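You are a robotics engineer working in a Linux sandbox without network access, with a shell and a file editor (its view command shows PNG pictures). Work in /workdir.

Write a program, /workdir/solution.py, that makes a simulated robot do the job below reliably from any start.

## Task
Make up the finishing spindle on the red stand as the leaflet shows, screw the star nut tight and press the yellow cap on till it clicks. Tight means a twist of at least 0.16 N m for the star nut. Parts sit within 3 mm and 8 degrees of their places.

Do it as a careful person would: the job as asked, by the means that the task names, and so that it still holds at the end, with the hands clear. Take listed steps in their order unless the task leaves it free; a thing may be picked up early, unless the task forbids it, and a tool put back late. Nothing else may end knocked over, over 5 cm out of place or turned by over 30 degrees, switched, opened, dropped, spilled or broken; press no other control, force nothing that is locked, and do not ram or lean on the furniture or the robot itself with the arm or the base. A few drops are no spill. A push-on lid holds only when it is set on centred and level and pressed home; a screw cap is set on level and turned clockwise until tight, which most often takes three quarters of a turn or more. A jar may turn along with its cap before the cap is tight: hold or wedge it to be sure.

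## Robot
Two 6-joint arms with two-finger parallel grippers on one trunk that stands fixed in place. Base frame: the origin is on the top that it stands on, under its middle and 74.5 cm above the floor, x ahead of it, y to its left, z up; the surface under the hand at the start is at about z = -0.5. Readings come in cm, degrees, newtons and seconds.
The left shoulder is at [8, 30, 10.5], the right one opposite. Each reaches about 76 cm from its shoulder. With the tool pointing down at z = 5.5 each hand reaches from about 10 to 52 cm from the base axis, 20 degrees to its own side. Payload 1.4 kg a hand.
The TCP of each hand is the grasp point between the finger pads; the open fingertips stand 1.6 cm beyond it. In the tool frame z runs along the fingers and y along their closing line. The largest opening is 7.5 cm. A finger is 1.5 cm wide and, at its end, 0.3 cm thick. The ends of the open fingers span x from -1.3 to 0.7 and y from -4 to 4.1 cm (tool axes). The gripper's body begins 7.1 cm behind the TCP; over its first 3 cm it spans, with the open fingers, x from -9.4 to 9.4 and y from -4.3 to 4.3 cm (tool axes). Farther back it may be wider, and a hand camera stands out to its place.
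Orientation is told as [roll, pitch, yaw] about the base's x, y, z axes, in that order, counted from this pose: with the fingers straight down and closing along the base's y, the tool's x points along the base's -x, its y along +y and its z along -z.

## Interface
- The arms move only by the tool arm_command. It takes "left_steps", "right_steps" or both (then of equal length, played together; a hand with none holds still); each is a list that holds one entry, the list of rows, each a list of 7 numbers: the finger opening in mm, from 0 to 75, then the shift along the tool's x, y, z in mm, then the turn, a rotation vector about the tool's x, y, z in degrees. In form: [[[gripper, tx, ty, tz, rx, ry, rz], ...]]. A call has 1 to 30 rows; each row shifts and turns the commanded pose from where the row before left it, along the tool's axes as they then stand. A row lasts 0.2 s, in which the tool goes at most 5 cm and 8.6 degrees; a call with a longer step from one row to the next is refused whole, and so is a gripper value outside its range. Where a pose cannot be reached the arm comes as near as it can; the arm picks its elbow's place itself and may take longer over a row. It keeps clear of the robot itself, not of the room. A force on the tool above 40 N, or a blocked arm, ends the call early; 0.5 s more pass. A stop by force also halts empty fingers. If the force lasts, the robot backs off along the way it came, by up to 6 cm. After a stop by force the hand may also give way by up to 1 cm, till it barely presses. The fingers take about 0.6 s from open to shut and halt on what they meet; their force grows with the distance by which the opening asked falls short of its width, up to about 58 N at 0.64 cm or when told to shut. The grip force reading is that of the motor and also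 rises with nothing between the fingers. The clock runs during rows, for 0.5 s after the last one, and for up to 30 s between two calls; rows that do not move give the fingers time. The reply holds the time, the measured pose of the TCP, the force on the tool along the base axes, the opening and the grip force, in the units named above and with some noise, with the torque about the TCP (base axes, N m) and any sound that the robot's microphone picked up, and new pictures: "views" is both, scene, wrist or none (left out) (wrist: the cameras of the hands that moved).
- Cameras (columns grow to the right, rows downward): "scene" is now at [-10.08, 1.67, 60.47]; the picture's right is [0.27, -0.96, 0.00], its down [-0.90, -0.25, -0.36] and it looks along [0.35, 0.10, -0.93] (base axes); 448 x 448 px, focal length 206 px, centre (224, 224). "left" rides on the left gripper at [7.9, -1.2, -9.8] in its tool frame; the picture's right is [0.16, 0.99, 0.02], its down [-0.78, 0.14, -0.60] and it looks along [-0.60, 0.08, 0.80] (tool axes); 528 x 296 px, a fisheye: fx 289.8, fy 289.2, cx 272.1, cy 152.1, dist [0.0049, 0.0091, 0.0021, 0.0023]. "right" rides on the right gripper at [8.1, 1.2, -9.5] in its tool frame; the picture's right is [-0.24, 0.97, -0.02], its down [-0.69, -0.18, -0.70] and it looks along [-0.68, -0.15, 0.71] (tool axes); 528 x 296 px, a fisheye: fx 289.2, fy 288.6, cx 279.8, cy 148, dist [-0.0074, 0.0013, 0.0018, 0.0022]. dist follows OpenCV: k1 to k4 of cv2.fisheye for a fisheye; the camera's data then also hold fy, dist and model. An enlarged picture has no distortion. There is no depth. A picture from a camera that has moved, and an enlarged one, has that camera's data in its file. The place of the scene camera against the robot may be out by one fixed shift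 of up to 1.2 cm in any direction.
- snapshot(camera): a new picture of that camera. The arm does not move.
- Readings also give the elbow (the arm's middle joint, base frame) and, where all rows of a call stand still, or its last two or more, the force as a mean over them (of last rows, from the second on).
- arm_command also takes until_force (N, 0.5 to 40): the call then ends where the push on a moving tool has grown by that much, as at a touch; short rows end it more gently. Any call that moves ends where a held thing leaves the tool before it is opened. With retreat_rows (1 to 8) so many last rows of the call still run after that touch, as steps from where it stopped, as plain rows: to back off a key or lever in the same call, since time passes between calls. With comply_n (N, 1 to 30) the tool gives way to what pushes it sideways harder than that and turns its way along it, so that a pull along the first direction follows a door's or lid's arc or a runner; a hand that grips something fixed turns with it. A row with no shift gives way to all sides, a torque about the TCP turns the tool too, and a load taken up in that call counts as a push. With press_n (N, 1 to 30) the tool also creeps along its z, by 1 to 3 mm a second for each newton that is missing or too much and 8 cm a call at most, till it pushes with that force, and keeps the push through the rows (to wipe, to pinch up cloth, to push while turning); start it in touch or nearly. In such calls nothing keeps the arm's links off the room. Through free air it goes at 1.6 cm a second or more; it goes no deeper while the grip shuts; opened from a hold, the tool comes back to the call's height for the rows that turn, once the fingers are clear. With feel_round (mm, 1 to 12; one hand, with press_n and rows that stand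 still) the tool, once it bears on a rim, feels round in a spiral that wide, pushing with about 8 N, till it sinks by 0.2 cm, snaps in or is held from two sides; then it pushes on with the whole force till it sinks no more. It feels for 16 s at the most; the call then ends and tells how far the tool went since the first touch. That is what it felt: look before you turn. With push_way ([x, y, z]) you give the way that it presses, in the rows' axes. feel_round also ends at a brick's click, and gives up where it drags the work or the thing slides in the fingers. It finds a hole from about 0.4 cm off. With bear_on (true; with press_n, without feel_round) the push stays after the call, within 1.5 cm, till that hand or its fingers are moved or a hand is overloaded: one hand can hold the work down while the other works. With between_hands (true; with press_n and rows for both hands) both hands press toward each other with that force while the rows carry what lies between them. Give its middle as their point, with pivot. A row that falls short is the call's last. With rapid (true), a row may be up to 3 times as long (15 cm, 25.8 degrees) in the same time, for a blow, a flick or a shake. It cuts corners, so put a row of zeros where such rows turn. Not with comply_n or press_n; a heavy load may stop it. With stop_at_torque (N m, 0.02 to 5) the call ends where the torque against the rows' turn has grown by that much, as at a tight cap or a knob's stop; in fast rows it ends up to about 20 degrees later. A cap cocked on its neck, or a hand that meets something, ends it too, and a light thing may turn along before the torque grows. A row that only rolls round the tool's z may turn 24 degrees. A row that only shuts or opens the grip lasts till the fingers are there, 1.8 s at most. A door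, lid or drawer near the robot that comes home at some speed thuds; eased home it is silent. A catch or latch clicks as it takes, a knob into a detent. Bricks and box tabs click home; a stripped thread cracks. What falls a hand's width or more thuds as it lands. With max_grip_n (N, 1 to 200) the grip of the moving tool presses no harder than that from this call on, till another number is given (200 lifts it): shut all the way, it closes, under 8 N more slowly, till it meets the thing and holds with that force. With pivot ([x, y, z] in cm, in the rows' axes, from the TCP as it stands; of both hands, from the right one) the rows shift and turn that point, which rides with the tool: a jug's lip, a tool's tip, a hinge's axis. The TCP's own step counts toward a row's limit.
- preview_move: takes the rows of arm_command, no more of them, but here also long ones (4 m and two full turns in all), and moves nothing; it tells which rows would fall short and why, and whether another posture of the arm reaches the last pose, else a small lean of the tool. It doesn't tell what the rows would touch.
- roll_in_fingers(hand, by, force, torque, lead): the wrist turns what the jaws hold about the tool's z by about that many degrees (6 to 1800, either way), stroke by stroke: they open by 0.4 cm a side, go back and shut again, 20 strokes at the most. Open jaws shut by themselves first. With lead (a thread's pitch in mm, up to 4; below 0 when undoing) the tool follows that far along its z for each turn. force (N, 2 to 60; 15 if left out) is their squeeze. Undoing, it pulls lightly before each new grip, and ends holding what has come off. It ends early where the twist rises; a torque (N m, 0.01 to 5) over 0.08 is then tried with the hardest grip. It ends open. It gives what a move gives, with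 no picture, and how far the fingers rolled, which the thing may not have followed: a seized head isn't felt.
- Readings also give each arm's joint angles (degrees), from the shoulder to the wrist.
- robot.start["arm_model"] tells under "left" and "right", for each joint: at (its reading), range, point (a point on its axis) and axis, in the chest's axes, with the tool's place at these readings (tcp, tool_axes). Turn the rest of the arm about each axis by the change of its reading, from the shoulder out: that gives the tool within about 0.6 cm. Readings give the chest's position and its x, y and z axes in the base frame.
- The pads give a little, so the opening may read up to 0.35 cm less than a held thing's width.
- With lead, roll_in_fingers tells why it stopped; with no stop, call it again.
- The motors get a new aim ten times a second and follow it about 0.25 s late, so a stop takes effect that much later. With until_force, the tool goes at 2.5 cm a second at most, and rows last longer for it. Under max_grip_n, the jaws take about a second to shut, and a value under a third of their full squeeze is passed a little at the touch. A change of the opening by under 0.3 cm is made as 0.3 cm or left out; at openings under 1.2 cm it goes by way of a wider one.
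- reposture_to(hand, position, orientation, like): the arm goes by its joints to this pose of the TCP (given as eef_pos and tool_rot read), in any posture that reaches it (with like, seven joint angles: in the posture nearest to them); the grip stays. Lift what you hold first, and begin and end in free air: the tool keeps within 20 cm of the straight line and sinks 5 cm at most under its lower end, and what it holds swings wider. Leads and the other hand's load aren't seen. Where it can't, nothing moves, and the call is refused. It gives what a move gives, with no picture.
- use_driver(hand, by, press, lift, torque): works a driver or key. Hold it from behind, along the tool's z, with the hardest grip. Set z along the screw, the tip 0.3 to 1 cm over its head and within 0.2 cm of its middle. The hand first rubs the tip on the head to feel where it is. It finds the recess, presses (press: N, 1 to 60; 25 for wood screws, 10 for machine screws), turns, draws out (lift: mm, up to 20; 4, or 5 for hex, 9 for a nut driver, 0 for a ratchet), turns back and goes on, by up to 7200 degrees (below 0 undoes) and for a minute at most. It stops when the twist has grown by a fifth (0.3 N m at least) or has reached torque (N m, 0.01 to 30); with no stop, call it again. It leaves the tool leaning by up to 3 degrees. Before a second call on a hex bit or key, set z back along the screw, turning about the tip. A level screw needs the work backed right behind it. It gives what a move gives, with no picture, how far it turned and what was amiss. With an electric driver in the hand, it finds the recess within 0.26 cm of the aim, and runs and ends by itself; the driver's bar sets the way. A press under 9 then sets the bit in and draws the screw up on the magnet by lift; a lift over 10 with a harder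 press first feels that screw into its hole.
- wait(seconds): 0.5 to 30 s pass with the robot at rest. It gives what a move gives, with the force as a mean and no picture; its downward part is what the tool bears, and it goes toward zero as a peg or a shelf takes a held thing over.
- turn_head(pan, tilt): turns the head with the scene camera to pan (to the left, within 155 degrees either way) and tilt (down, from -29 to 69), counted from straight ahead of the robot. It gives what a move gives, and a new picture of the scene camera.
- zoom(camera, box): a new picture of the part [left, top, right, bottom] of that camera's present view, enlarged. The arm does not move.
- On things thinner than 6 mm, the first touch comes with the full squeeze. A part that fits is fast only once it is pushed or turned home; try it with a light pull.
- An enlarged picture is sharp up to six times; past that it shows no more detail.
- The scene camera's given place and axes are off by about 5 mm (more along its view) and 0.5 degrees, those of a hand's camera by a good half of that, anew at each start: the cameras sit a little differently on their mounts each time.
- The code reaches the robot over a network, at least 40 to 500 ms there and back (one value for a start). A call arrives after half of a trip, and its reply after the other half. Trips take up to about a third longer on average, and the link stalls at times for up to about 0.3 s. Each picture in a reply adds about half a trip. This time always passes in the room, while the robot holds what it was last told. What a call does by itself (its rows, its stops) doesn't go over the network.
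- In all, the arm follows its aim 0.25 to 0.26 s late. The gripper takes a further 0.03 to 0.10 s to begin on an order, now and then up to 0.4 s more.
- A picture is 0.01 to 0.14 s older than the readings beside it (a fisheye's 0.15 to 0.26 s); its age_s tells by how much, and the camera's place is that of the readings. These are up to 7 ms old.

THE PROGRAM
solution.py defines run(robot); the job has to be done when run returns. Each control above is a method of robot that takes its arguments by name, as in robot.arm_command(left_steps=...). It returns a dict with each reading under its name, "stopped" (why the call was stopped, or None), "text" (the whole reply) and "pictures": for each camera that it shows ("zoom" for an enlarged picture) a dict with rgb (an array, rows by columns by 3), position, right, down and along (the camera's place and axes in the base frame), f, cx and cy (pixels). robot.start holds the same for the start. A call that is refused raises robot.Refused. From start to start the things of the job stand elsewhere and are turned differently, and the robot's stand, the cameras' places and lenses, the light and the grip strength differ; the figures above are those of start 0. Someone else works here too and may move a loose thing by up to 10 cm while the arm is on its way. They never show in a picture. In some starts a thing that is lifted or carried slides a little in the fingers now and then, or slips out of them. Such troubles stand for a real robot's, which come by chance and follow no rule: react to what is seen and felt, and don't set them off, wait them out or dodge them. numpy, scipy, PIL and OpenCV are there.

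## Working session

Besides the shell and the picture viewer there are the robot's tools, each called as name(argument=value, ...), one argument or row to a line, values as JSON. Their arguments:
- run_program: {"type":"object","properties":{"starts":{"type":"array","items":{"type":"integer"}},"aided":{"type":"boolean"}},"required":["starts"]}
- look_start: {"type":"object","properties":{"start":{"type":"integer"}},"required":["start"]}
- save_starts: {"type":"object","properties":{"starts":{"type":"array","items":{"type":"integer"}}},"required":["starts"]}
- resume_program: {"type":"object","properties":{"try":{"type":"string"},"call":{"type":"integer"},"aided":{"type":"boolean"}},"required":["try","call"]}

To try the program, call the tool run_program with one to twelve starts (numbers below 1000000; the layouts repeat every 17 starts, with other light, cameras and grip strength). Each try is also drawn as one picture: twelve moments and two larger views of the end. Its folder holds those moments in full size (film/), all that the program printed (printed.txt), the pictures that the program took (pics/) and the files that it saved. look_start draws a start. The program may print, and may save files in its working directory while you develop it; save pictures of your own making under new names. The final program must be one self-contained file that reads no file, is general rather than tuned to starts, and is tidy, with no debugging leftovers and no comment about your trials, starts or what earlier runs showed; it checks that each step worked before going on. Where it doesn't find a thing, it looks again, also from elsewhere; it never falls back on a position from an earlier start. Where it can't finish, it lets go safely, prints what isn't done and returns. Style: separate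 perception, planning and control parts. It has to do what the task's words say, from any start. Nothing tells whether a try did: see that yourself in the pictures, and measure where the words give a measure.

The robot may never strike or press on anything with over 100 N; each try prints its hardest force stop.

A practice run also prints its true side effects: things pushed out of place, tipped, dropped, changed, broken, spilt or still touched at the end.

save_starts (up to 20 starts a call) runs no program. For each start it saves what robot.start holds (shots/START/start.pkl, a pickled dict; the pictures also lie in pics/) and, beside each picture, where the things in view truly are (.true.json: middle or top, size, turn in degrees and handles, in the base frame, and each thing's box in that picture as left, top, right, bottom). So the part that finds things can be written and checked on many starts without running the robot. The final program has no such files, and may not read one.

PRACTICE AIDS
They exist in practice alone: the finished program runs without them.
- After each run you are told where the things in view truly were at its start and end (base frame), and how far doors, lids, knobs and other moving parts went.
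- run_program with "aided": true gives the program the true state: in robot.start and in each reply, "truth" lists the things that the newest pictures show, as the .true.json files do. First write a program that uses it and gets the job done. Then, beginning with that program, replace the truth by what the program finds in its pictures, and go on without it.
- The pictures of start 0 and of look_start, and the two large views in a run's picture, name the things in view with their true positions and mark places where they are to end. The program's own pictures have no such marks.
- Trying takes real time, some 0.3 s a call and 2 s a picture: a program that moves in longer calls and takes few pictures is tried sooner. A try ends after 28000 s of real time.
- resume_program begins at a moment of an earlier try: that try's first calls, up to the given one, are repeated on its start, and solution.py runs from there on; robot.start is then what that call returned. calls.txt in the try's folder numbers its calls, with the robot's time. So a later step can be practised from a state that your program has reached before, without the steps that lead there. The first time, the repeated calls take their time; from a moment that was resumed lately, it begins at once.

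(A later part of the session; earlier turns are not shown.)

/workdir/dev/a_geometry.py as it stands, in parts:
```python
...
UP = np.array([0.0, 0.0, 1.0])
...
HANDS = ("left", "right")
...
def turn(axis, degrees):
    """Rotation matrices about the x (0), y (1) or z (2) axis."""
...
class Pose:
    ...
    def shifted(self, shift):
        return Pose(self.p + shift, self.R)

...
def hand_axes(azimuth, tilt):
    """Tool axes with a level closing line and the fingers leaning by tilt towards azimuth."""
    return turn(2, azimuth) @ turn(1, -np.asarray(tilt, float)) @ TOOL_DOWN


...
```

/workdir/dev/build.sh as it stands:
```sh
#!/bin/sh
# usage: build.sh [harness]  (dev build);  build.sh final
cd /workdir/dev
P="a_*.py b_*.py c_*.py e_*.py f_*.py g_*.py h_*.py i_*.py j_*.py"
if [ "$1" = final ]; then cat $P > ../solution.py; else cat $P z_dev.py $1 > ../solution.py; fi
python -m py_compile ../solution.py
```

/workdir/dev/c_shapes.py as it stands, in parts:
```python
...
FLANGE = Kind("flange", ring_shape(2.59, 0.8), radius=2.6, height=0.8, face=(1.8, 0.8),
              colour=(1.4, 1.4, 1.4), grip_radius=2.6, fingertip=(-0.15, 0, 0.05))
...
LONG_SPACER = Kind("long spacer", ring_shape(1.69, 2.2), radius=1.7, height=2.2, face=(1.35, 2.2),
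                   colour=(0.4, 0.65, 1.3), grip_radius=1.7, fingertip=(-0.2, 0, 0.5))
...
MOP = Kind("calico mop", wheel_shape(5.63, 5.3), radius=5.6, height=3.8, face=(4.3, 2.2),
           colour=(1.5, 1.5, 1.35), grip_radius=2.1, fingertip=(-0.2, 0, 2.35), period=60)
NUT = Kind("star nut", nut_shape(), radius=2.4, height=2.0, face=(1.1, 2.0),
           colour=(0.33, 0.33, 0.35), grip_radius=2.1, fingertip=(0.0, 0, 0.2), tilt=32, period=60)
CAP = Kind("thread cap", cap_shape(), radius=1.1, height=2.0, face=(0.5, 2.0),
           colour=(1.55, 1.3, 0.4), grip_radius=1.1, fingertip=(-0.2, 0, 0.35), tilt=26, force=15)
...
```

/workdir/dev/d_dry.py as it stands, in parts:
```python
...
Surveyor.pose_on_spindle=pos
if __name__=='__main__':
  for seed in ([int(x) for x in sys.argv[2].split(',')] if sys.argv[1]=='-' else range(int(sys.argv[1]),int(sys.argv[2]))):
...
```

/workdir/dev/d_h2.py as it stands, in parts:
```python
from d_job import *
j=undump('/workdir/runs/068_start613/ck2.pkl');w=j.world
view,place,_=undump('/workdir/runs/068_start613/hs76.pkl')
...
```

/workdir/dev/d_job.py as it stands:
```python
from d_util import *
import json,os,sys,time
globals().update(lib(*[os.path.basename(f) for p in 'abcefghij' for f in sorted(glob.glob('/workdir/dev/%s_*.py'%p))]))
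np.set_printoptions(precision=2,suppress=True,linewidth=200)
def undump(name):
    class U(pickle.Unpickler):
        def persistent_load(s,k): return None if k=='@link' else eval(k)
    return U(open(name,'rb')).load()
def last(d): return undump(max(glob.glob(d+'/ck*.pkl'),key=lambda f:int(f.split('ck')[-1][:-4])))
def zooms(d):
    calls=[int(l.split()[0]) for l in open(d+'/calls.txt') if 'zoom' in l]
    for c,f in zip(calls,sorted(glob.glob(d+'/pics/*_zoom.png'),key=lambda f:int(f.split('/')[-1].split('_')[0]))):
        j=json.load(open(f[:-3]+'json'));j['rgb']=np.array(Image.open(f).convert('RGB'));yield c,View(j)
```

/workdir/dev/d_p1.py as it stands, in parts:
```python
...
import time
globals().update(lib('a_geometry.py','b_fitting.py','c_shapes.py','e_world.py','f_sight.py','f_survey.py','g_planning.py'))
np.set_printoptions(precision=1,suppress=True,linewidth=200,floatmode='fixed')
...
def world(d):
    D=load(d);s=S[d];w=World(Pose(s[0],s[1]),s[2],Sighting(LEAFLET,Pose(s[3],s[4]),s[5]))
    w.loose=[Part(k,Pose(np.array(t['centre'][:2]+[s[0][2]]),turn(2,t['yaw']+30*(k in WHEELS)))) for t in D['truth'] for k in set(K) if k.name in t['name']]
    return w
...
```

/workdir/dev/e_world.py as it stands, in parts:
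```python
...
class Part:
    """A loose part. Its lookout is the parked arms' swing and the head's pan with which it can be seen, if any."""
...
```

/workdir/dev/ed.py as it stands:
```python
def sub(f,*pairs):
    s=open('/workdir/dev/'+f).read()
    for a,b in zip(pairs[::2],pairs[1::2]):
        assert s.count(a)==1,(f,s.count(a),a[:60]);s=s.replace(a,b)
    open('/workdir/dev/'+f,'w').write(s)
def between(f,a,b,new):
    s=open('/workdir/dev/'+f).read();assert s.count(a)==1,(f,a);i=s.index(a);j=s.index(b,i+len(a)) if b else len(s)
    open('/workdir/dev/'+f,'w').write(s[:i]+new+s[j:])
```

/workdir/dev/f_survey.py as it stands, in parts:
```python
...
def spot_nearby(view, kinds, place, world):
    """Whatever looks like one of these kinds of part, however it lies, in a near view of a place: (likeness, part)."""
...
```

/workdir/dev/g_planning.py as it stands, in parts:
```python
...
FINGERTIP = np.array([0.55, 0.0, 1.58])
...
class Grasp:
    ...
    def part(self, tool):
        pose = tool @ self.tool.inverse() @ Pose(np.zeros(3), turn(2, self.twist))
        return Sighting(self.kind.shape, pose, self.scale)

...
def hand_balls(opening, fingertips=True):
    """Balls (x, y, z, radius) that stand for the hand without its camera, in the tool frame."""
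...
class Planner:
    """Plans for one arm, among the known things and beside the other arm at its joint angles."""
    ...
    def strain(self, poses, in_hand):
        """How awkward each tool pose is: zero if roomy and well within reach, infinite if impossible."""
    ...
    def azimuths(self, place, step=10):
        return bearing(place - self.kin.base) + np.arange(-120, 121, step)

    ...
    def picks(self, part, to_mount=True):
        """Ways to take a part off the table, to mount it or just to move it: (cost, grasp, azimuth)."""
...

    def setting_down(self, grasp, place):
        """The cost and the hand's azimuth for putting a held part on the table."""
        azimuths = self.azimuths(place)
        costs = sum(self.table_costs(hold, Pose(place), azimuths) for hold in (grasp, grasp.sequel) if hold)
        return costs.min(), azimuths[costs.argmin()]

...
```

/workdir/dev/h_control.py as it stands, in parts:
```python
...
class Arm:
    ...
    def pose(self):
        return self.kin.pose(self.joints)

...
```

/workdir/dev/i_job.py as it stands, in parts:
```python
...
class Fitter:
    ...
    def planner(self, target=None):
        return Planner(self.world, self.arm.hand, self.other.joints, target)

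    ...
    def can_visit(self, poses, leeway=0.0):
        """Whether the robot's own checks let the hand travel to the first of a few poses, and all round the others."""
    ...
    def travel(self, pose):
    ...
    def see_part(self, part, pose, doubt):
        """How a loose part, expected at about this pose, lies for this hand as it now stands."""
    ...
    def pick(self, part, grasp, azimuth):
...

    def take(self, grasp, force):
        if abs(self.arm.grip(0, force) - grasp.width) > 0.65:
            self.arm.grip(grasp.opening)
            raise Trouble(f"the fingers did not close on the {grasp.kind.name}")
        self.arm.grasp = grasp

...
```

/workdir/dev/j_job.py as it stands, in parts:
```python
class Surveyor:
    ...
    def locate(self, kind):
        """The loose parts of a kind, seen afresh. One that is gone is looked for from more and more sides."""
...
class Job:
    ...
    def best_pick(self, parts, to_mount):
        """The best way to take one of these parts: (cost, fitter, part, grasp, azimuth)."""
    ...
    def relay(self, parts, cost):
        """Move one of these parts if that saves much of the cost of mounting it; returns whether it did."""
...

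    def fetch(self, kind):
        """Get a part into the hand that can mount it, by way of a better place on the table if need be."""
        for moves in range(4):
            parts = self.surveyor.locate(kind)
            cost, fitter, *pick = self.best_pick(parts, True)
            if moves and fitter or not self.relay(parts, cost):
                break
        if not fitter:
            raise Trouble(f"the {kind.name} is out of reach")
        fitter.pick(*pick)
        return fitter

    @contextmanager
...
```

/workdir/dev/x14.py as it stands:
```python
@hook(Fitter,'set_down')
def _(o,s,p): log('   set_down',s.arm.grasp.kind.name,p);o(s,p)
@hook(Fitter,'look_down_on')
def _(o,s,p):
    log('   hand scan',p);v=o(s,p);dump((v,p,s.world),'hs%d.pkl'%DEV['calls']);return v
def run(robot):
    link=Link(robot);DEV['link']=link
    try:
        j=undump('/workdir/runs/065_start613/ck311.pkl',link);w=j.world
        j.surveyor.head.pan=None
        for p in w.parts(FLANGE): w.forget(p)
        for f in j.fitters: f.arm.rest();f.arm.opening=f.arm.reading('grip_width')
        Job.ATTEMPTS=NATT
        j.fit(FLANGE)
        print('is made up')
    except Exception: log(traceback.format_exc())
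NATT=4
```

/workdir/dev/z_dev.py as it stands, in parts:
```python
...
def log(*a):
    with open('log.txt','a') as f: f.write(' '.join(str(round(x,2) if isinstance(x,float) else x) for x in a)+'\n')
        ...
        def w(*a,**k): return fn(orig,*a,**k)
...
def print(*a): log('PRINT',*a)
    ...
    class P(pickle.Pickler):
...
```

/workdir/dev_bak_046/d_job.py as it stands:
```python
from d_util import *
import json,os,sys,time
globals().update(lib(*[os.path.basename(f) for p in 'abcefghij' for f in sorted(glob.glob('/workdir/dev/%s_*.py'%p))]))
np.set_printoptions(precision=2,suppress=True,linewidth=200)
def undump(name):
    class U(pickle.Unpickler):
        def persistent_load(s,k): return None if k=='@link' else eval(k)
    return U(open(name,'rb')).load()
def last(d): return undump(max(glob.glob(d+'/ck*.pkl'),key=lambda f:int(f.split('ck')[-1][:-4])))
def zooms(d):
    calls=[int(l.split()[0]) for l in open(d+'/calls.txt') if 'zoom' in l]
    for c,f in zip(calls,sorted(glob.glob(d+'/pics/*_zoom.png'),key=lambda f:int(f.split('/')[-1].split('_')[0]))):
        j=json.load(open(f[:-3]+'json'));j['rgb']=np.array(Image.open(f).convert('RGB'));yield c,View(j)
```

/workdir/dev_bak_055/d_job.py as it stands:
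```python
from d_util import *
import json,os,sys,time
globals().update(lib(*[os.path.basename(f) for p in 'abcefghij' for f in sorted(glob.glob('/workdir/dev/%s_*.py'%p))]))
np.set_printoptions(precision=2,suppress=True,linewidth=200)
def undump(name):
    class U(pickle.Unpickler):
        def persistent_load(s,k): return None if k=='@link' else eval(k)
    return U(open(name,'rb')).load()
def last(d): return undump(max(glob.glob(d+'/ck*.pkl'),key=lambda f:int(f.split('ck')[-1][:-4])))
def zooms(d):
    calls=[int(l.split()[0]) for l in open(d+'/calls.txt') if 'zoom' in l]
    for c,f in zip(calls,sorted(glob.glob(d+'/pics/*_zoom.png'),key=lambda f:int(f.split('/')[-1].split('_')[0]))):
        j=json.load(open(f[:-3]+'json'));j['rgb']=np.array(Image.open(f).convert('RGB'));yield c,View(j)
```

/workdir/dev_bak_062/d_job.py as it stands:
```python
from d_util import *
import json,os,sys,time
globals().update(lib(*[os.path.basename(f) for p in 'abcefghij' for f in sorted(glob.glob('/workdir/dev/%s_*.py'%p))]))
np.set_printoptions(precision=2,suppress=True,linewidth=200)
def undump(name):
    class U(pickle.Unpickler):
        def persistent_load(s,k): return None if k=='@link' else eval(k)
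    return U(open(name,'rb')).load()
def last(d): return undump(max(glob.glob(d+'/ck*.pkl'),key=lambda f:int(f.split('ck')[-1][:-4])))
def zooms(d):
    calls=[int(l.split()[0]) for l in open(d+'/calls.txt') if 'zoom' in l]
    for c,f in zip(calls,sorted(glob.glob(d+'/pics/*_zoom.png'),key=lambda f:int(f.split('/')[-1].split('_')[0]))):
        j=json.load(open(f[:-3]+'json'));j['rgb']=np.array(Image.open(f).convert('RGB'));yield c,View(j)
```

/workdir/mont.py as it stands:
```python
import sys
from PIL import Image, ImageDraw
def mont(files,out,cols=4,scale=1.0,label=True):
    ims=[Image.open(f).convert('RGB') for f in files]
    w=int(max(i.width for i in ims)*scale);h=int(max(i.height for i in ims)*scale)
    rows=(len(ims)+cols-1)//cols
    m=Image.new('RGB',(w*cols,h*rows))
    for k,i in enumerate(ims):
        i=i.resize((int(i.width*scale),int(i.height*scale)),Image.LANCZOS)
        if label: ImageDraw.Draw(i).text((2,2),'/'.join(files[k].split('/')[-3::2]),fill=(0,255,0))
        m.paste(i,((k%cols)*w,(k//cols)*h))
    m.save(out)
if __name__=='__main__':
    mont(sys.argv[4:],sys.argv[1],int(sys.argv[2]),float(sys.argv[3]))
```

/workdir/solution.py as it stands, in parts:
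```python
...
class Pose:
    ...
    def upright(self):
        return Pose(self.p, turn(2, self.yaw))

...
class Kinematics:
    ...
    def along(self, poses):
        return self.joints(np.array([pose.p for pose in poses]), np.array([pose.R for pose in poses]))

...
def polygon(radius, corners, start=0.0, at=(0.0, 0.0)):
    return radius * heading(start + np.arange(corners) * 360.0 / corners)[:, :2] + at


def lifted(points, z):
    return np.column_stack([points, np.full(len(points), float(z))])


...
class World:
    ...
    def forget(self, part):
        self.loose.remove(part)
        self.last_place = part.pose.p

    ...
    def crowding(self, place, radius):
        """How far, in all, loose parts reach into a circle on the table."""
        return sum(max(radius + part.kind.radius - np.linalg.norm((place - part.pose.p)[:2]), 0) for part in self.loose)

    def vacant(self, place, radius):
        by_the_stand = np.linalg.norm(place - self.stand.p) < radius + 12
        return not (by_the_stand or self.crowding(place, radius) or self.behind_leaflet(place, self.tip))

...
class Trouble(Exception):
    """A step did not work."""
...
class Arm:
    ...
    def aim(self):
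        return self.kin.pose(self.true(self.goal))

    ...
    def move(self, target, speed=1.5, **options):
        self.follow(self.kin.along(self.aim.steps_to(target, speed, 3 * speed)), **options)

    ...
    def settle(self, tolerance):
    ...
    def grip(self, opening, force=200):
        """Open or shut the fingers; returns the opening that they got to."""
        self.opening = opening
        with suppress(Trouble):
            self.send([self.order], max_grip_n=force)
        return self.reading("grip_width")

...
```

```bash
cd /workdir/dev && grep -n "def hand_axes" -A6 a_geometry.py; grep -n "class Pose" -A52 a_geometry.py | grep "def \|return"; sed -n 76,220p h_control.py
```

```text
184:def hand_axes(azimuth, tilt):
185-    """Tool axes with a level closing line and the fingers leaning by tilt towards azimuth."""
186-    return turn(2, azimuth) @ turn(1, -np.asarray(tilt, float)) @ TOOL_DOWN
187-
188-
189-class View:
190-    """A picture with its camera."""
74-    def __call__(self, points):
75-        return np.asarray(points) @ self.R.T + self.p
77-    def __matmul__(self, other):
78-        return Pose(self(other.p), self.R @ other.R)
80-    def inverse(self):
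81-        return Pose(-self.R.T @ self.p, self.R.T)
83-    def shifted(self, shift):
84-        return Pose(self.p + shift, self.R)
86-    def turned(self, rotvec, about):
88-        return Pose(about + R @ (self.p - about), R @ self.R)
90-    def upright(self):
91-        return Pose(self.p, turn(2, self.yaw))
93-    def towards(self, other, share):
95-        return Pose(self.p + share * (other.p - self.p), R)
97-    def steps_to(self, other, length, angle):
100-        return [self.towards(other, (i + 1) / count) for i in range(count)]
103-    def yaw(self):
104-        return float(bearing(self.R[:, 0]))
107-    def axis(self):
108-        return self.R[:, 2]
111-    def lean(self):
112-        return float(np.degrees(np.arctan2(np.hypot(*self.axis[:2]), self.axis[2])))
122-    def __init__(self, hand):
        self.opening, self.grasp, self.bumps, self.failed_swings = OPEN, None, 0, 0
        view = View(link.robot.start["pictures"][hand])
        self.mount = self.kin.pose(self.order).inverse() @ view.pose
        fingers = sight_fingers(view.seen_from(self.mount), self.reading("grip_width"))
        self.lens = view.seen_from(self.mount.shifted(-fingers.pose.p))

    def reading(self, name):
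        return self.link.readings[f"{self.hand}_{name}"]

    def motors(self):
        R = Rotation.from_euler("xyz", self.reading("tool_rot"), degrees=True).as_matrix() @ TOOL_DOWN
        return self.kin.joints(np.array(self.reading("eef_pos")), R)

    def true(self, q):
        return q + self.calibration.joint_error(self.hand, q)

    def slack(self):
        return self.BACKLASH * self.side

    @property
    def joints(self):
        return self.true(self.motors() - self.slack())

    @property
    def pose(self):
        return self.kin.pose(self.joints)

    @property
    def aim(self):
        return self.kin.pose(self.true(self.goal))

    @property
    def miss(self):
        return self.pose.p - self.aim.p

    @property
    def holding(self):
        return bool(self.grasp) and self.reading("grip_width") > 0.7 * self.grasp.width

    def balls(self):
        balls = hand_balls(self.reading("grip_width"))
        return np.vstack([balls, self.grasp.balls()]) if self.grasp else balls

    def lead(self):
        return self.slack() + self.lags[0] + (self.lags[1] - self.lags[0]) * (self.side + 1) / 2

    def rows(self, orders, length=4.8, angle=8.3):
        rows, last = [], self.kin.pose(self.order)
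        for order in orders:
            for pose in last.steps_to(self.kin.pose(order), length, angle):
                step, last = last.inverse() @ pose, pose
                rows.append([10.0 * float(self.opening), *(10 * step.p).tolist(), *to_rotvec(step.R).tolist()])
        return rows

    def send(self, orders, **options):
        orders = np.clip(orders, self.kin.low, self.kin.high)
        rows, self.order = self.rows(orders), orders[-1]
        for first in range(0, len(rows), 30):
            reply = self.link.call("arm_command", **{f"{self.hand}_steps": [rows[first:first + 30]]}, **options)
            if reply["stopped"] or "out of reach" in reply["text"]:
                self.bumps += "blocked" in (reply["stopped"] or "")
                self.rest()
                raise Trouble(f"the {self.hand} arm did not finish a move: {reply['stopped'] or 'out of reach'}")

    def rest(self):
        """Order the arm to just where it is; returns whether the robot took that, as it won't close to its body."""
        self.goal, self.side = self.motors(), np.zeros(6)
        self.order = np.clip(self.goal, self.kin.low, self.kin.high)
        pose = self.kin.pose(self.order)
        angles = Rotation.from_matrix(pose.R @ TOOL_DOWN).as_euler("xyz", degrees=True)
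        try:
            self.link.call("reposture_to", hand=self.hand, position=pose.p.tolist(), orientation=angles.tolist(),
                           like=list(self.reading("joint angles")))
        except Trouble:
            return False
        self.goal = self.motors()
        return True

    def can_follow(self, path):
        """Whether the robot's own checks let the arm pass through these true joint angles."""
        if not np.isfinite(path).all():
            return False
        rows = self.rows(path - self.calibration.joint_error(self.hand, path), 1e3, 1e3)
        try:
            return "short" not in self.link.call("preview_move", **{f"{self.hand}_steps": [rows]})["text"]
        except Trouble:
            return False

    def follow(self, path, free=True, extra=0.0, **options):
        """Pass through true joint angles, a row for each. A move that ends in free air renews the lags."""
        if not np.isfinite(path).all():
            raise Trouble(f"a pose is beyond the {self.hand} arm's reach")
        orders = []
        for q in path - self.calibration.joint_error(self.hand, path):
            self.side, self.goal = np.clip(self.side + 12 * (q - self.goal), -1, 1), q
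            orders.append(q + self.lead() + extra)
        self.send(orders + orders[-1:] * 2, **options)
        if free:
            self.check_arrival(3.5)
            self.renew_lags()

    def renew_lags(self):
        lag = np.clip(self.order - self.motors(), -3.5 * self.FRICTION, 3.5 * self.FRICTION)
        self.lags = np.where([self.side == -1, self.side == 1], lag, self.lags)

    def move(self, target, speed=1.5, **options):
        self.follow(self.kin.along(self.aim.steps_to(target, speed, 3 * speed)), **options)

    def swing(self, way):
        path = [self.true(self.goal)]
        for q in way:
            shares = np.linspace(0, 1, int(np.abs((q - path[-1]) / [4, 3, 4, 5, 5, 6]).max()) + 4)[1:, None]
            path += list(path[-1] + (q - path[-1]) * (shares - np.sin(2 * np.pi * shares) / 10))
        self.failed_swings += 1
        self.follow(np.array(path))
        self.failed_swings = 0

    def check_arrival(self, tolerance):
        if np.linalg.norm(self.miss) > tolerance:
            self.rest()
            raise Trouble(f"the {self.hand} arm did not get where it was sent")

    def settle(self, tolerance):
        for _ in range(8):
            error = self.goal + self.slack() - self.motors()
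            if np.linalg.norm(self.miss * [1, 1, 0.5]) < tolerance and np.abs(error).max() < 1:
                return
            self.side = np.where(np.abs(error) > self.NOTICED, np.sign(error), self.side)
            self.send([self.goal + self.lead()] * 2)
            self.renew_lags()
        self.check_arrival(1.2)

    def press(self, point, force):
        """Bear down on a point with about this force."""
        q = self.true(self.goal)
        self.follow(q[None], free=False, extra=self.kin.torques(q, point, -force * UP) / self.STIFFNESS)

    def grip(self, opening, force=200):
        """Open or shut the fingers; returns the opening that they got to."""
        self.opening = opening
        with suppress(Trouble):
            self.send([self.order], max_grip_n=force)
        return self.reading("grip_width")

    def look(self, point, size):
```

```bash
cd /workdir/dev && nproc && cat > d_h3.py <<'E'
from d_job import *
from multiprocessing import Pool
j=undump('/workdir/runs/068_start613/ck2.pkl');w=j.world;w.loose=[]
def rakes(pl,part):
    best=np.inf;balls=hand_balls(0,False);az=pl.azimuths(part.pose.p,15)
    for tilt in (10,25,40,55):
        for roll in (-30,-15,0,15,30):
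            tools=[]
            for a in az:
                R=turn(2,a)@turn(0,roll)@hand_axes(0,tilt);tools.append(Pose(part.pose.p+(part.kind.height-.6)*UP-R@FINGERTIP,R))
            c=np.maximum(pl.strain(tools,balls),pl.strain([t.shifted(4*UP) for t in tools],balls));best=min(best,c.min())
    return best
def cell(a):
    k,n,x,y=a;kind=[FLANGE,LONG_SPACER,NUT,CAP,MOP][k];ww=replace(w,stack=j.order[:n])
    if np.hypot(x,y)<2.5+kind.radius: return ' '
    p=w.stand.p+[x,y,1.2*(max(abs(x),abs(y))<6.6)];part=Part(kind,Pose(p));ww.loose=[part]
    pls=[Planner(ww,h,None,part) for h in HANDS]
    if any(pl.picks(part,False) for pl in pls): return '.'
    c=min(rakes(pl,part) for pl in pls)
    return '#' if c==np.inf else 'r' if c<10 else 'R'
if __name__=='__main__':
  with Pool() as P:
    xs=np.arange(20,-17,-2);ys=np.arange(16,-17,-2);out=[]
    for k,n in [(1,4),(4,5),(0,6),(2,7),(3,8)]:
        out.append(np.array(P.map(cell,[(k,n,x,y) for x in xs for y in ys])).reshape(len(xs),-1))
    for i,x in enumerate(xs): print('%3d'%x,' | '.join(''.join(o[i]) for o in out))
E
time python d_h3.py
```

```text
2
 20 ................. | ................. | ................. | ................. | .................
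 18 ................. | ................. | ................. | ................. | .................
 16 ................. | ................. | ................. | ................. | .................
 14 ................. | ................. | ................. | ................. | .................
 12 ................. | ................. | ................. | ................. | .................
 10 ................. | ................. | ................. | ................. | .................
  8 ................. | ........ ........ | .......rrr....... | ......rrrrr...... | .................
  6 ........r........ | ......     ...... | .......rRRr...... | ......rrRRr...... | ......rrRRr......
  4 .......# #....... | .....       ..... | ......R   R...... | ......r   r...... | ......r###r......
  2 ......#   #...... | .....       ..... | .....r     r..... | ....rr     rr.... | .....r#   #r.....
  0 .....r     r..... | ....         .... | .....R     R..... | ....rr     rr.... | .....r#   #r.....
 -2 .....r#   #r..... | .....       ..... | .....R     r..... | ....rr     rr.... | .....r#   #r.....
 -4 ......r# #r...... | .....       ..... | ......R   R...... | ......R   R...... | ......R###R......
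 -6 ................. | ......     ...... | .......rRr....... | ......rrRrr...... | .......rRr.......
 -8 ................. | ........ ........ | ................. | ......rr..r...... | .................
-10 ................. | ................. | ................. | ................. | .................
-12 ................. | ................. | ................. | ................. | .................
-14 ................. | ................. | ................. | ................. | .................
-16 ................. | ................. | ................. | ................. | .................
real	1m42.182s
user	3m9.184s
sys	0m0.126s
```

```bash
cd /workdir && python - <<'E'
import sys;sys.path.insert(0,'/workdir/dev')
from ed import sub
sub('g_planning.py','''    def setting_down(self, grasp, place):''','''    def rakings(self, part, places):
        """Ways to draw a part to one of some places with the tips of the shut fingers: (cost, tool, shift)."""
        balls, hook = hand_balls(0, fingertips=False), part.pose((part.kind.height - 0.45) * UP)
        starts, options = [], []
        for azimuth, tilt, roll in itertools.product(self.azimuths(hook, 15), (10, 25, 40), range(-30, 31, 15)):
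            tool = Pose(hook, turn(2, azimuth) @ turn(0, roll) @ hand_axes(0, tilt)) @ Pose(-FINGERTIP * UP)
            starts.append((self.strain([tool, tool.shifted(4 * UP)], balls).sum() + np.hypot(tilt, roll) / 10, tool))
        for (cost, tool), shift in itertools.product(sorted(starts, key=itemgetter(0))[:12], places - part.pose.p):
            poses = [tool.shifted(shift / 2), tool.shifted(shift), tool.shifted(shift + 4 * UP)]
            options.append((cost + self.strain(poses, balls).sum(), tool, shift))
        return [option for option in options if option[0] < np.inf]

    def setting_down(self, grasp, place):''')
sub('i_job.py','''    def take(self, grasp, force):''','''    def rake(self, part, tool, shift):
        """Set the tips of the shut fingers into a part's bore, or on its top, and draw it along."""
        arm, pose = self.arm, part.pose
        arm.grip(0)
        self.travel(tool.shifted(4 * UP))
        for doubt, height in ((3.0, 2.5), (0.8, 1.5)):
            pose = self.see_part(part, pose, doubt)
            arm.move(tool.shifted(pose.p - part.pose.p + height * UP))
        arm.settle(0.15)
        part.pose = pose.shifted(shift)
        self.world.forget(part)
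        for step in (-1.5 * UP, shift, 4 * UP):
            arm.move(arm.aim.shifted(step), 0.5, free=False)

    def take(self, grasp, force):''')
sub('j_job.py','''    def fetch(self, kind):
        """Get a part into the hand that can mount it, by way of a better place on the table if need be."""
        for moves in range(4):
            parts = self.surveyor.locate(kind)
            cost, fitter, *pick = self.best_pick(parts, True)
            if moves and fitter or not self.relay(parts, cost):
                break
        if not fitter:
            raise Trouble(f"the {kind.name} is out of reach")
        fitter.pick(*pick)
        return fitter
''','''    def draw_out(self, part):
        """Draw a part that no hand has room to grip out into the open."""
        places = lifted(polygon(10, 12, at=part.pose.p[:2]), self.world.table)
        places = places[[self.world.vacant(place, part.kind.radius) for place in places]]
        options = [(*raking, fitter) for fitter in self.fitters
                   for raking in fitter.planner(part).rakings(part, places)]
        for _, tool, shift, fitter in sorted(options, key=itemgetter(0))[:30]:
            if fitter.can_visit([tool.shifted(4 * UP), tool, tool.shifted(shift)], 0.7):
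                return fitter.rake(part, tool, shift)
        raise Trouble(f"the {part.kind.name} is out of reach")

    def fetch(self, kind):
        """Get a part into the hand that can mount it, by way of a better place on the table if need be."""
        for moves in range(4):
            parts = self.surveyor.locate(kind)
            cost, fitter, *pick = self.best_pick(parts, True)
            if not (moves and fitter) and self.relay(parts, cost):
                continue
            if fitter:
                fitter.pick(*pick)
                return fitter
            self.draw_out(parts[0])
        raise Trouble(f"the {kind.name} cannot be taken in a way that lets it go on")
''')
E
cat >> dev/z_dev.py <<'E'
@hook(Fitter,'rake')
def _(o,s,p,t,sh): log('NOTE rake',s.arm.hand,p.kind.name,p.pose.p,'axis',t.axis,'y',t.R[:,1],'shift',sh);o(s,p,t,sh)
E
dev/build.sh x14.py; grep -c "def rake\|def rakings\|def draw_out" solution.py
```

```text
3
```

resume_program(
  try="064_start613",
  call=349,
)

```text
start 613: the program ran to its end; ended at 646 s after 86 calls; force stops 0; side effects: none; picture: runs/069_start613/film.png
truly, at the start (base frame, cm): spindle flange middle [47.2, 22.3, 0.1], turned -164.0 degrees; scouring drum middle [19.5, -25.4, 1.6], turned 175.0 degrees; short spacer middle [15.3, 22.3, 0.4], turned 17.0 degrees; bristle wheel middle [25.7, -49.4, 1.6], turned -74.0 degrees; long spacer middle [11.5, -8.4, 0.8], turned 55.0 degrees; calico mop middle [18.9, 37.1, 1.6], turned -89.0 degrees; spindle flange middle [33.1, -21.9, 0.1], turned 42.0 degrees; star nut middle [36.5, 20.0, 0.7], turned 122.0 degrees; thread cap middle [28.6, 11.3, 0.7], turned -34.0 degrees; spindle leaflet middle [57.5, -5.9, 13.0], turned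 -86.0 degrees; burnishing wax tin middle [59.6, -53.8, 2.7], turned -147.0 degrees; sandal footbed middle [43.0, 70.5, 2.8], turned -6.0 degrees
truly, at the end (base frame, cm): scouring drum middle [25.5, -4.4, 5.3], turned -156.0 degrees; bristle wheel middle [25.5, -4.4, 10.4], turned 25.0 degrees; calico mop middle [25.5, -4.5, 16.2], turned 144.0 degrees; star nut middle [36.5, 20.0, 0.7], turned 122.0 degrees
```

```bash
cd /workdir && grep -v "swing\|cal " runs/069_start613/log.txt | cut -c1-130 | sed -n 9,70p
```

```text
    sight 5 #63 off [-0.03  0.01 -0.  ] lean [ 0.04 -0.01] yaw 0.0 (0.0) sup 0.27
    sight 6 #63 off [-0.73 -2.03 -2.64] lean [37.94 -4.12] yaw 1.0 (2.4) sup 0.60
   close_up flange [ 58.75 -53.19  -0.15] yaw 0 like 0.41
   hand scan [40.82 -5.95 -0.15]
    sight 7 #77 off [ 0.08  0.2  -0.02] lean [ 0.04 -0.01] yaw -0.0 (-0.0) sup 0.38
    sight 8 #77 off [ 0.39  1.53 -1.8 ] lean [17.34 -1.95] yaw 0.5 (-3.3) sup 0.74
   best_pick True
   best_pick False
PRINT Setback: the flange is out of reach.
    sight 9 on spindle [-0.56  0.1   0.45] lean [-32.32   0.88] sup 0.46 like 0.37
   on_spindle flange None
   best_pick True
   best_pick False
PRINT Setback: the flange is out of reach.
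    sight 10 on spindle [-0.19  0.05 -0.69] lean [-2.72  0.63] sup 0.46 like 0.37
   on_spindle flange None
   best_pick True
   best_pick False
PRINT Setback: the flange is out of reach.
    sight 11 on spindle [-0.22  0.06 -0.65] lean [-2.59  1.5 ] sup 0.47 like 0.38
   on_spindle flange None
   best_pick True
   best_pick False
PRINT Setback: the flange is out of reach.
    sight 12 on spindle [-0.19  0.05 -0.68] lean [-2.67  0.54] sup 0.46 like 0.37
   on_spindle flange None
Traceback (most recent call last):
  File "solution.py", line 2397, in run
    j.fit(FLANGE)
    ~~~~~^^^^^^^^
  File "solution.py", line 2313, in w
    def w(*a,**k): return fn(orig,*a,**k)
                          ~~^^^^^^^^^^^^^
  File "solution.py", line 2357, in _
    log('=====',k.name,'t%.0f'%DEV['link'].readings['clock']);checkpoint(s);return o(s,k)
                                                                                   ~^^^^^
  File "solution.py", line 2276, in fit
    raise Trouble(f"the {kind.name} could not be put on")
<run_path>.Trouble: the flange could not be put on
```

```bash
cd /workdir/dev && grep -c preview ../runs/069_start613/calls.txt; tail -12 ../runs/069_start613/calls.txt | tr '\n' ';'; cat > d_h4.py <<'E'
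from d_job import *
j=undump('/workdir/runs/068_start613/ck2.pkl');w=j.world
view,place,_=undump('/workdir/runs/068_start613/hs76.pkl')
s,part=max(spot_nearby(view,[FLANGE],place,w),key=lambda e:e[0]);w.loose.append(part)
places = lifted(polygon(10, 12, at=part.pose.p[:2]), w.table)
print([w.vacant(place, part.kind.radius) for place in places])
places = places[[w.vacant(place, part.kind.radius) for place in places]]
for h in HANDS:
    pl=Planner(w,h,None,part);print(h,len(pl.rakings(part,places)))
    balls, hook = hand_balls(0, fingertips=False), part.pose((part.kind.height - 0.45) * UP);out=[]
    for azimuth, tilt, roll in itertools.product(pl.azimuths(hook, 15), (-20,-5,10, 25, 40,55,70), range(-45, 46, 15)):
        tool = Pose(hook, turn(2, azimuth) @ turn(0, roll) @ hand_axes(0, tilt)) @ Pose(-FINGERTIP * UP)
        c=pl.strain([tool, tool.shifted(4 * UP)], balls)
        if c.sum()<np.inf:
            far=[max([0]+[d for d in (3,4,5,6,8,10) if pl.strain([tool.shifted(sh*d/20), tool.shifted(sh*d/10), tool.shifted(sh*d/10 + 4 * UP)], balls).sum()<np.inf]) for sh in places-part.pose.p]
            out.append((round(c.sum(),1),round(azimuth),tilt,roll,far))
    for o in sorted(out)[:14]: print('  ',*o)
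print(places-part.pose.p)
E
python d_h4.py
```

```text
41
424 619.7 s reposture_to;425 626.0 s arm_command;426 626.0 s zoom;427 627.4 s reposture_to;428 632.0 s arm_command;429 632.8 s reposture_to;430 636.2 s arm_command;431 640.1 s turn_head;432 640.2 s zoom;433 642.2 s zoom;434 644.1 s zoom;435 646.1 s zoom;[True, True, True, False, False, False, False, False, False, False, False, True]
left 4
   4.8 -50 10 -30 [5, 6, 8, 5]
   5.0 -35 10 -45 [3, 3, 5, 4]
   6.1 -50 25 -45 [4, 5, 6, 6]
   6.1 -20 -5 -30 [4, 5, 6, 5]
   6.4 -65 25 -45 [0, 0, 0, 0]
   6.7 -20 10 -45 [5, 6, 10, 6]
   7.3 -5 -5 -45 [4, 5, 6, 5]
   7.5 -20 -5 -45 [0, 0, 0, 0]
   7.7 -35 10 -30 [6, 6, 10, 6]
   7.8 -50 10 -45 [0, 0, 0, 0]
   8.5 -35 25 -45 [6, 6, 10, 6]
   9.5 -5 10 -45 [6, 8, 10, 0]
   11.0 -80 40 -45 [0, 0, 0, 0]
   11.1 -50 40 -45 [6, 6, 10, 6]
right 1
   5.7 45 10 45 [0, 0, 3, 0]
   6.4 60 25 45 [0, 0, 5, 0]
   7.2 30 10 45 [4, 5, 0, 5]
   8.2 60 10 30 [4, 4, 6, 5]
   8.4 75 40 45 [0, 0, 4, 0]
   9.6 45 25 45 [5, 6, 4, 6]
   10.2 15 -5 45 [0, 3, 0, 0]
   10.7 45 10 30 [6, 6, 0, 6]
   11.3 60 40 45 [5, 6, 6, 6]
   17.1 -60 -20 -15 [0, 0, 0, 0]
   18.5 -75 -20 -15 [5, 6, 10, 6]
   30.5 75 25 30 [5, 6, 8, 5]
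   43.2 60 25 30 [6, 6, 10, 8]
[[10.    0.   -0.79]
 [ 8.66  5.   -0.79]
 [ 5.    8.66 -0.79]
 [ 8.66 -5.   -0.79]]
```

```bash
cd /workdir && python - <<'E'
import sys;sys.path.insert(0,'/workdir/dev')
from ed import sub
sub('g_planning.py','''    def rakings(self, part, places):
        """Ways to draw a part to one of some places with the tips of the shut fingers: (cost, tool, shift)."""''','''    def rakings(self, part, shifts):
        """Ways to draw a part by one of some (cost, shift) with the tips of the shut fingers: (cost, tool, shift)."""''',
'''        for (cost, tool), shift in itertools.product(sorted(starts, key=itemgetter(0))[:12], places - part.pose.p):''',
'''        for (cost, tool), (later, shift) in itertools.product(sorted(starts, key=itemgetter(0))[:12], shifts):''',
'''options.append((cost + self.strain(poses, balls).sum(), tool, shift))''','''options.append((cost + self.strain(poses, balls).sum() + later, tool, shift))''')
sub('j_job.py','''        """Draw a part that no hand has room to grip out into the open."""
        places = lifted(polygon(10, 12, at=part.pose.p[:2]), self.world.table)
        places = places[[self.world.vacant(place, part.kind.radius) for place in places]]
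        options = [(*raking, fitter) for fitter in self.fitters
                   for raking in fitter.planner(part).rakings(part, places)]
''','''        """Draw a part that no hand has room to grip to where one has."""
        planners, shifts = [fitter.planner(part) for fitter in self.fitters], []
        for place in lifted(polygon(5, 12, at=part.pose.p[:2]), self.world.table):
            there = replace(part, pose=Pose(place, part.pose.R).upright())
            taking = min((cost for planner in planners for cost, *_ in planner.picks(there, False)), default=np.inf)
            shifts.append((taking + 10 * self.world.crowding(place, part.kind.radius), place - part.pose.p))
        options = [(*raking, fitter) for fitter, planner in zip(self.fitters, planners)
                   for raking in planner.rakings(part, shifts)]
''')
E
dev/build.sh x14.py; grep -c "no hand has room to grip to where" solution.py
```

```text
1
```

resume_program(
  try="064_start613",
  call=349,
)

```text
start 613: the program ran to its end; ended at 834 s after 186 calls; force stops 0; side effects: none; picture: runs/070_start613/film.png
truly, at the start (base frame, cm): spindle flange middle [47.2, 22.3, 0.1], turned -164.0 degrees; scouring drum middle [19.5, -25.4, 1.6], turned 175.0 degrees; short spacer middle [15.3, 22.3, 0.4], turned 17.0 degrees; bristle wheel middle [25.7, -49.4, 1.6], turned -74.0 degrees; long spacer middle [11.5, -8.4, 0.8], turned 55.0 degrees; calico mop middle [18.9, 37.1, 1.6], turned -89.0 degrees; spindle flange middle [33.1, -21.9, 0.1], turned 42.0 degrees; star nut middle [36.5, 20.0, 0.7], turned 122.0 degrees; thread cap middle [28.6, 11.3, 0.7], turned -34.0 degrees; spindle leaflet middle [57.5, -5.9, 13.0], turned -86.0 degrees; burnishing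 wax tin middle [59.6, -53.8, 2.7], turned -147.0 degrees; sandal footbed middle [43.0, 70.5, 2.8], turned -6.0 degrees
truly, at the end (base frame, cm): spindle flange middle [25.5, -4.4, 18.4], turned 172.0 degrees; scouring drum middle [25.5, -4.4, 5.3], turned -156.0 degrees; bristle wheel middle [25.5, -4.4, 10.4], turned 25.0 degrees; calico mop middle [25.5, -4.5, 16.2], turned 144.0 degrees; star nut middle [36.5, 20.0, 0.7], turned 122.0 degrees
```

```bash
cd /workdir && grep -v "cal " runs/070_start613/log.txt | cut -c1-150 | awk '/best_pick/{f=1} f' | head -60
```

```text
   best_pick True
   best_pick False
NOTE rake left flange [33.39 -2.87  0.63] axis [-0.01 -0.52 -0.85] y [ 0.3   0.81 -0.5 ] shift [ 4.33  2.5  -0.78]
  l grip #82 t643 [32.02 34.43 35.27] miss [ 0.03 -0.15 -0.01] g 0.0 lag [-0.68  0.29  0.97  1.21  0.32 -0.82] -++++-
  l swing #84 t650 [33.75 -2.37  7.26] miss [ 0.25 -0.32  0.94] g 0.0 lag [-0.34  1.48 -1.31 -0.87  1.2  -0.86] -+-0+-
    sight 7 #85 off [ 0.18  0.2  -0.34] lean [17.2  -1.93] yaw 0.1 (-0.4) sup 0.33
PRINT Setback: the flange is not where it was seen.
  l swing #87 t658 [32.17 34.27 35.37] miss [ 0.18 -0.31  0.09] g 0.0 lag [ 0.01 -0.49  0.8   1.78 -1.39  0.54] 0-++-+
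    sight 8 on spindle [-0.51  0.09  0.38] lean [-31.98   3.95] sup 0.48 like 0.38
   on_spindle flange None
   hand scan [33.39 -2.87  0.63]
  r swing #93 t667 [ 27.72 -15.    19.81] miss [ 0.06  0.01 -0.  ] g 7.49 lag [ 0.34  0.95 -1.14  1.08 -1.33 -0.86] ++-+--
    sight 9 #94 off [ 0.35 -0.06 -0.  ] lean [0.02 0.03] yaw -0.0 (-0.0) sup 0.21
    sight 10 #94 off [ 0.57  2.3  -2.79] lean [17.31 -2.11] yaw -0.2 (-2.4) sup 0.44
  r swing #96 t674 [ 31.98 -34.64  35.19] miss [-0.02 -0.06 -0.09] g 7.49 lag [-0.36 -0.64  1.11 -1.58  1.16  0.68] --+-++
   hand scan [33.39 -2.87  0.63]
  l swing #99 t680 [28.71  9.77 19.59] miss [-0.13  0.01 -0.22] g 7.49 lag [-0.52  1.02 -1.27  1.33  0.64  0.72] -+-+++
    sight 11 #100 off [ 0.02 -0.01 -0.01] lean [0.05 0.01] yaw 0.0 (0.0) sup 0.37
    sight 12 #100 off [ 0.82 -1.84 -2.28] lean [17.32 -1.35] yaw 0.0 (-3.4) sup 0.78
    sight 13 #100 off [ 1.02 -1.11 -0.  ] lean [ 0.01 -0.01] yaw -0.0 (-0.0) sup 0.20
    sight 14 #100 off [-0.8   0.92 -0.32] lean [-14.14 -26.61] yaw -3.6 (-7.6) sup 0.29
  l swing #102 t687 [31.89 34.76 35.32] miss [-0.1   0.18  0.04] g 7.49 lag [ 0.44 -0.69  1.28 -1.91 -0.97 -0.78] +-+---
   best_pick True
   best_pick False
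NOTE rake right flange [33.29 -1.97  1.42] axis [-0.23  0.47 -0.85] y [-0.62  0.61  0.5 ] shift [ 5.    0.   -1.56]
  r grip #104 t696 [ 32.02 -34.7   35.11] miss [ 0.02 -0.11 -0.17] g 0.0 lag [-0.24 -0.53  0.75 -1.22  1.17  0.7 ] --+-++
  r swing #107 t706 [33.66 -2.81  7.44] miss [-0.1  -0.09  0.34] g 0.0 lag [ 0.39  1.77 -1.6   1.12 -1.23 -0.61] ++-+--
    sight 15 #108 off [-0.04 -0.51 -1.17] lean [18.   -1.45] yaw 0.6 (0.6) sup 0.54
  r move #109 t708 [33.56 -3.27  3.87] miss [-0.16 -0.05 -0.56] g 0.0 lag [-0.36  1.52  0.1  -0.6  -1.09 -0.7 ] -++---
    sight 16 #110 off [-0.02 -0.06  0.02] lean [17.97 -1.23] yaw 0.9 (0.3) sup 0.75
  r move #111 t709 [33.82 -3.22  3.65] miss [0.12 0.06 0.2 ] g 0.0 lag [-0.3   1.47  0.64 -0.98 -0.95 -0.6 ] -++---
  r settle #112 t710 [33.61 -3.34  3.24] miss [-0.09 -0.06 -0.21] g 0.0 lag [ 0.41  1.46  0.11 -0.57 -0.85 -0.45] +++---
  r move #113 t712 [33.77 -3.2   2.17] miss [0.08 0.09 0.22] g 0.0 lag [ 0.4   1.5   0.57 -0.92 -0.69 -0.22] 0++---
  r move #114 t715 [37.99 -2.77  1.61] miss [-0.7   0.52  1.22] g 0.0 lag [-0.65  1.83 -0.25 -1.53  1.12 -1.14] -+-+--
  r move #115 t718 [38.34 -2.83  3.75] miss [-0.35  0.46 -0.65] g 0.0 lag [-0.45 -2.1  -1.32  1.09  0.94 -0.57] ---+--
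  r swing #118 t727 [ 31.73 -34.62  35.58] miss [-0.26 -0.03  0.31] g 0.0 lag [-0.03 -0.54  0.87 -1.31  1.35  0.83] --+-++
   hand scan [38.23 -2.53 -1.29]
  r swing #122 t733 [ 31.77 -14.15  17.85] miss [ 0.17  0.06 -0.03] g 7.49 lag [ 0.37  1.08 -1.27  1.2  -1.16 -0.95] ++-+--
    sight 17 #123 off [-0.08 -0.09  0.11] lean [-0.13 -0.29] yaw 0.0 (0.0) sup 0.81
    sight 18 #123 off [ 0.89  1.65 -2.11] lean [ 0.01 -0.32] yaw 0.1 (-2.6) sup 0.82
  r swing #125 t740 [ 31.98 -34.61  35.36] miss [-0.02 -0.02  0.08] g 7.49 lag [-0.26 -0.88  1.48 -1.87  0.88  0.74] --+-++
   best_pick True
   best_pick False 8.24 right [36.   -1.74 -1.1 ] tilt -2.0 az -36.71
  r grip #127 t742 [ 32.   -34.65  35.41] miss [ 0.01 -0.06  0.14] g 6.9 lag [-0.35 -0.83  1.4  -1.62  0.6   0.69] --+-++
  r swing #131 t752 [35.54 -2.23  5.49] miss [-0.57 -0.4  -0.03] g 6.9 lag [ 0.39  1.66  0.31  0.62 -1.21  0.47] ++++-+
    sight 19 #132 off [-0.52 -0.54  0.58] lean [-0.04  0.91] yaw -0.3 (-0.3) sup 0.79
  r move #133 t755 [35.89 -1.91  2.52] miss [ 0.27  0.23 -0.56] g 6.9 lag [ 0.49 -1.77  0.39 -0.8   1.26  0.7 ] +-+-++
    sight 20 #134 off [0.02 0.09 0.07] lean [0.05 0.11] yaw -0.3 (-0.0) sup 0.73
  r move #135 t756 [35.71 -1.91  1.97] miss [-0.    0.07  0.02] g 6.9 lag [ 0.5   1.25  1.03 -1.33  0.99  0.91] +++-0+
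  r settle #135 t756 [35.71 -1.91  1.97] miss [-0.    0.07  0.02] g 6.9 lag [ 0.5   1.25  1.03 -1.33  0.99  0.91] +++-0+
  r move #136 t758 [35.73 -1.83  1.25] miss [0.02 0.15 0.1 ] g 6.9 lag [ 0.44  1.35  1.08 -1.2   0.98  0.72] +++-0+
  r grip #137 t759 [35.69 -1.88  1.16] miss [-0.02  0.11  0.01] g 4.98 lag [ 0.46  1.42  0.75 -0.94  0.98  0.73] +++-0+
  r move #138 t761 [35.7  -1.86  3.75] miss [-0.01  0.12 -0.39] g 4.98 lag [ 0.34 -2.17 -1.52  1.19  0.72  0.76] +--+00
    sight 21 #139 off [ 0.07 -0.03 -0.07] lean [0.34 0.57] yaw -36.7 (0.0) sup 0.54
    sight 22 #139 off [ 0.07 -0.03 -0.07] lean [0.34 0.57] yaw -36.7 (0.0) sup 0.54
    held tilt -2.1 twist 0.0 tip [-0.7  -0.02  0.14] roll 0.6
   set_down flange [ 30.   -21.     0.01]
  r swing #143 t774 [ 29.68 -21.15   6.42] miss [-0.24 -0.08 -0.29] g 4.95 lag [-0.36  0.82  0.69  1.09 -1.21 -0.46] 0+++--
  r move #144 t777 [ 30.18 -20.91   1.67] miss [ 0.25  0.15 -0.03] g 4.95 lag [-0.31  0.86  0.7  -0.67 -0.99 -0.01] 0++-00
  r grip #145 t778 [ 30.14 -20.92   1.64] miss [ 0.21  0.14 -0.07] g 6.86 lag [-0.37  0.91  0.54 -0.55 -1.09 -0.07] 0++-00
```

```bash
cd /workdir && P=runs/070_start613; python mont.py pics/m.png 4 0.5 $P/s007.jpg $P/s010.jpg $P/s015.jpg $P/s016.jpg
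```

```text
(no output)
```

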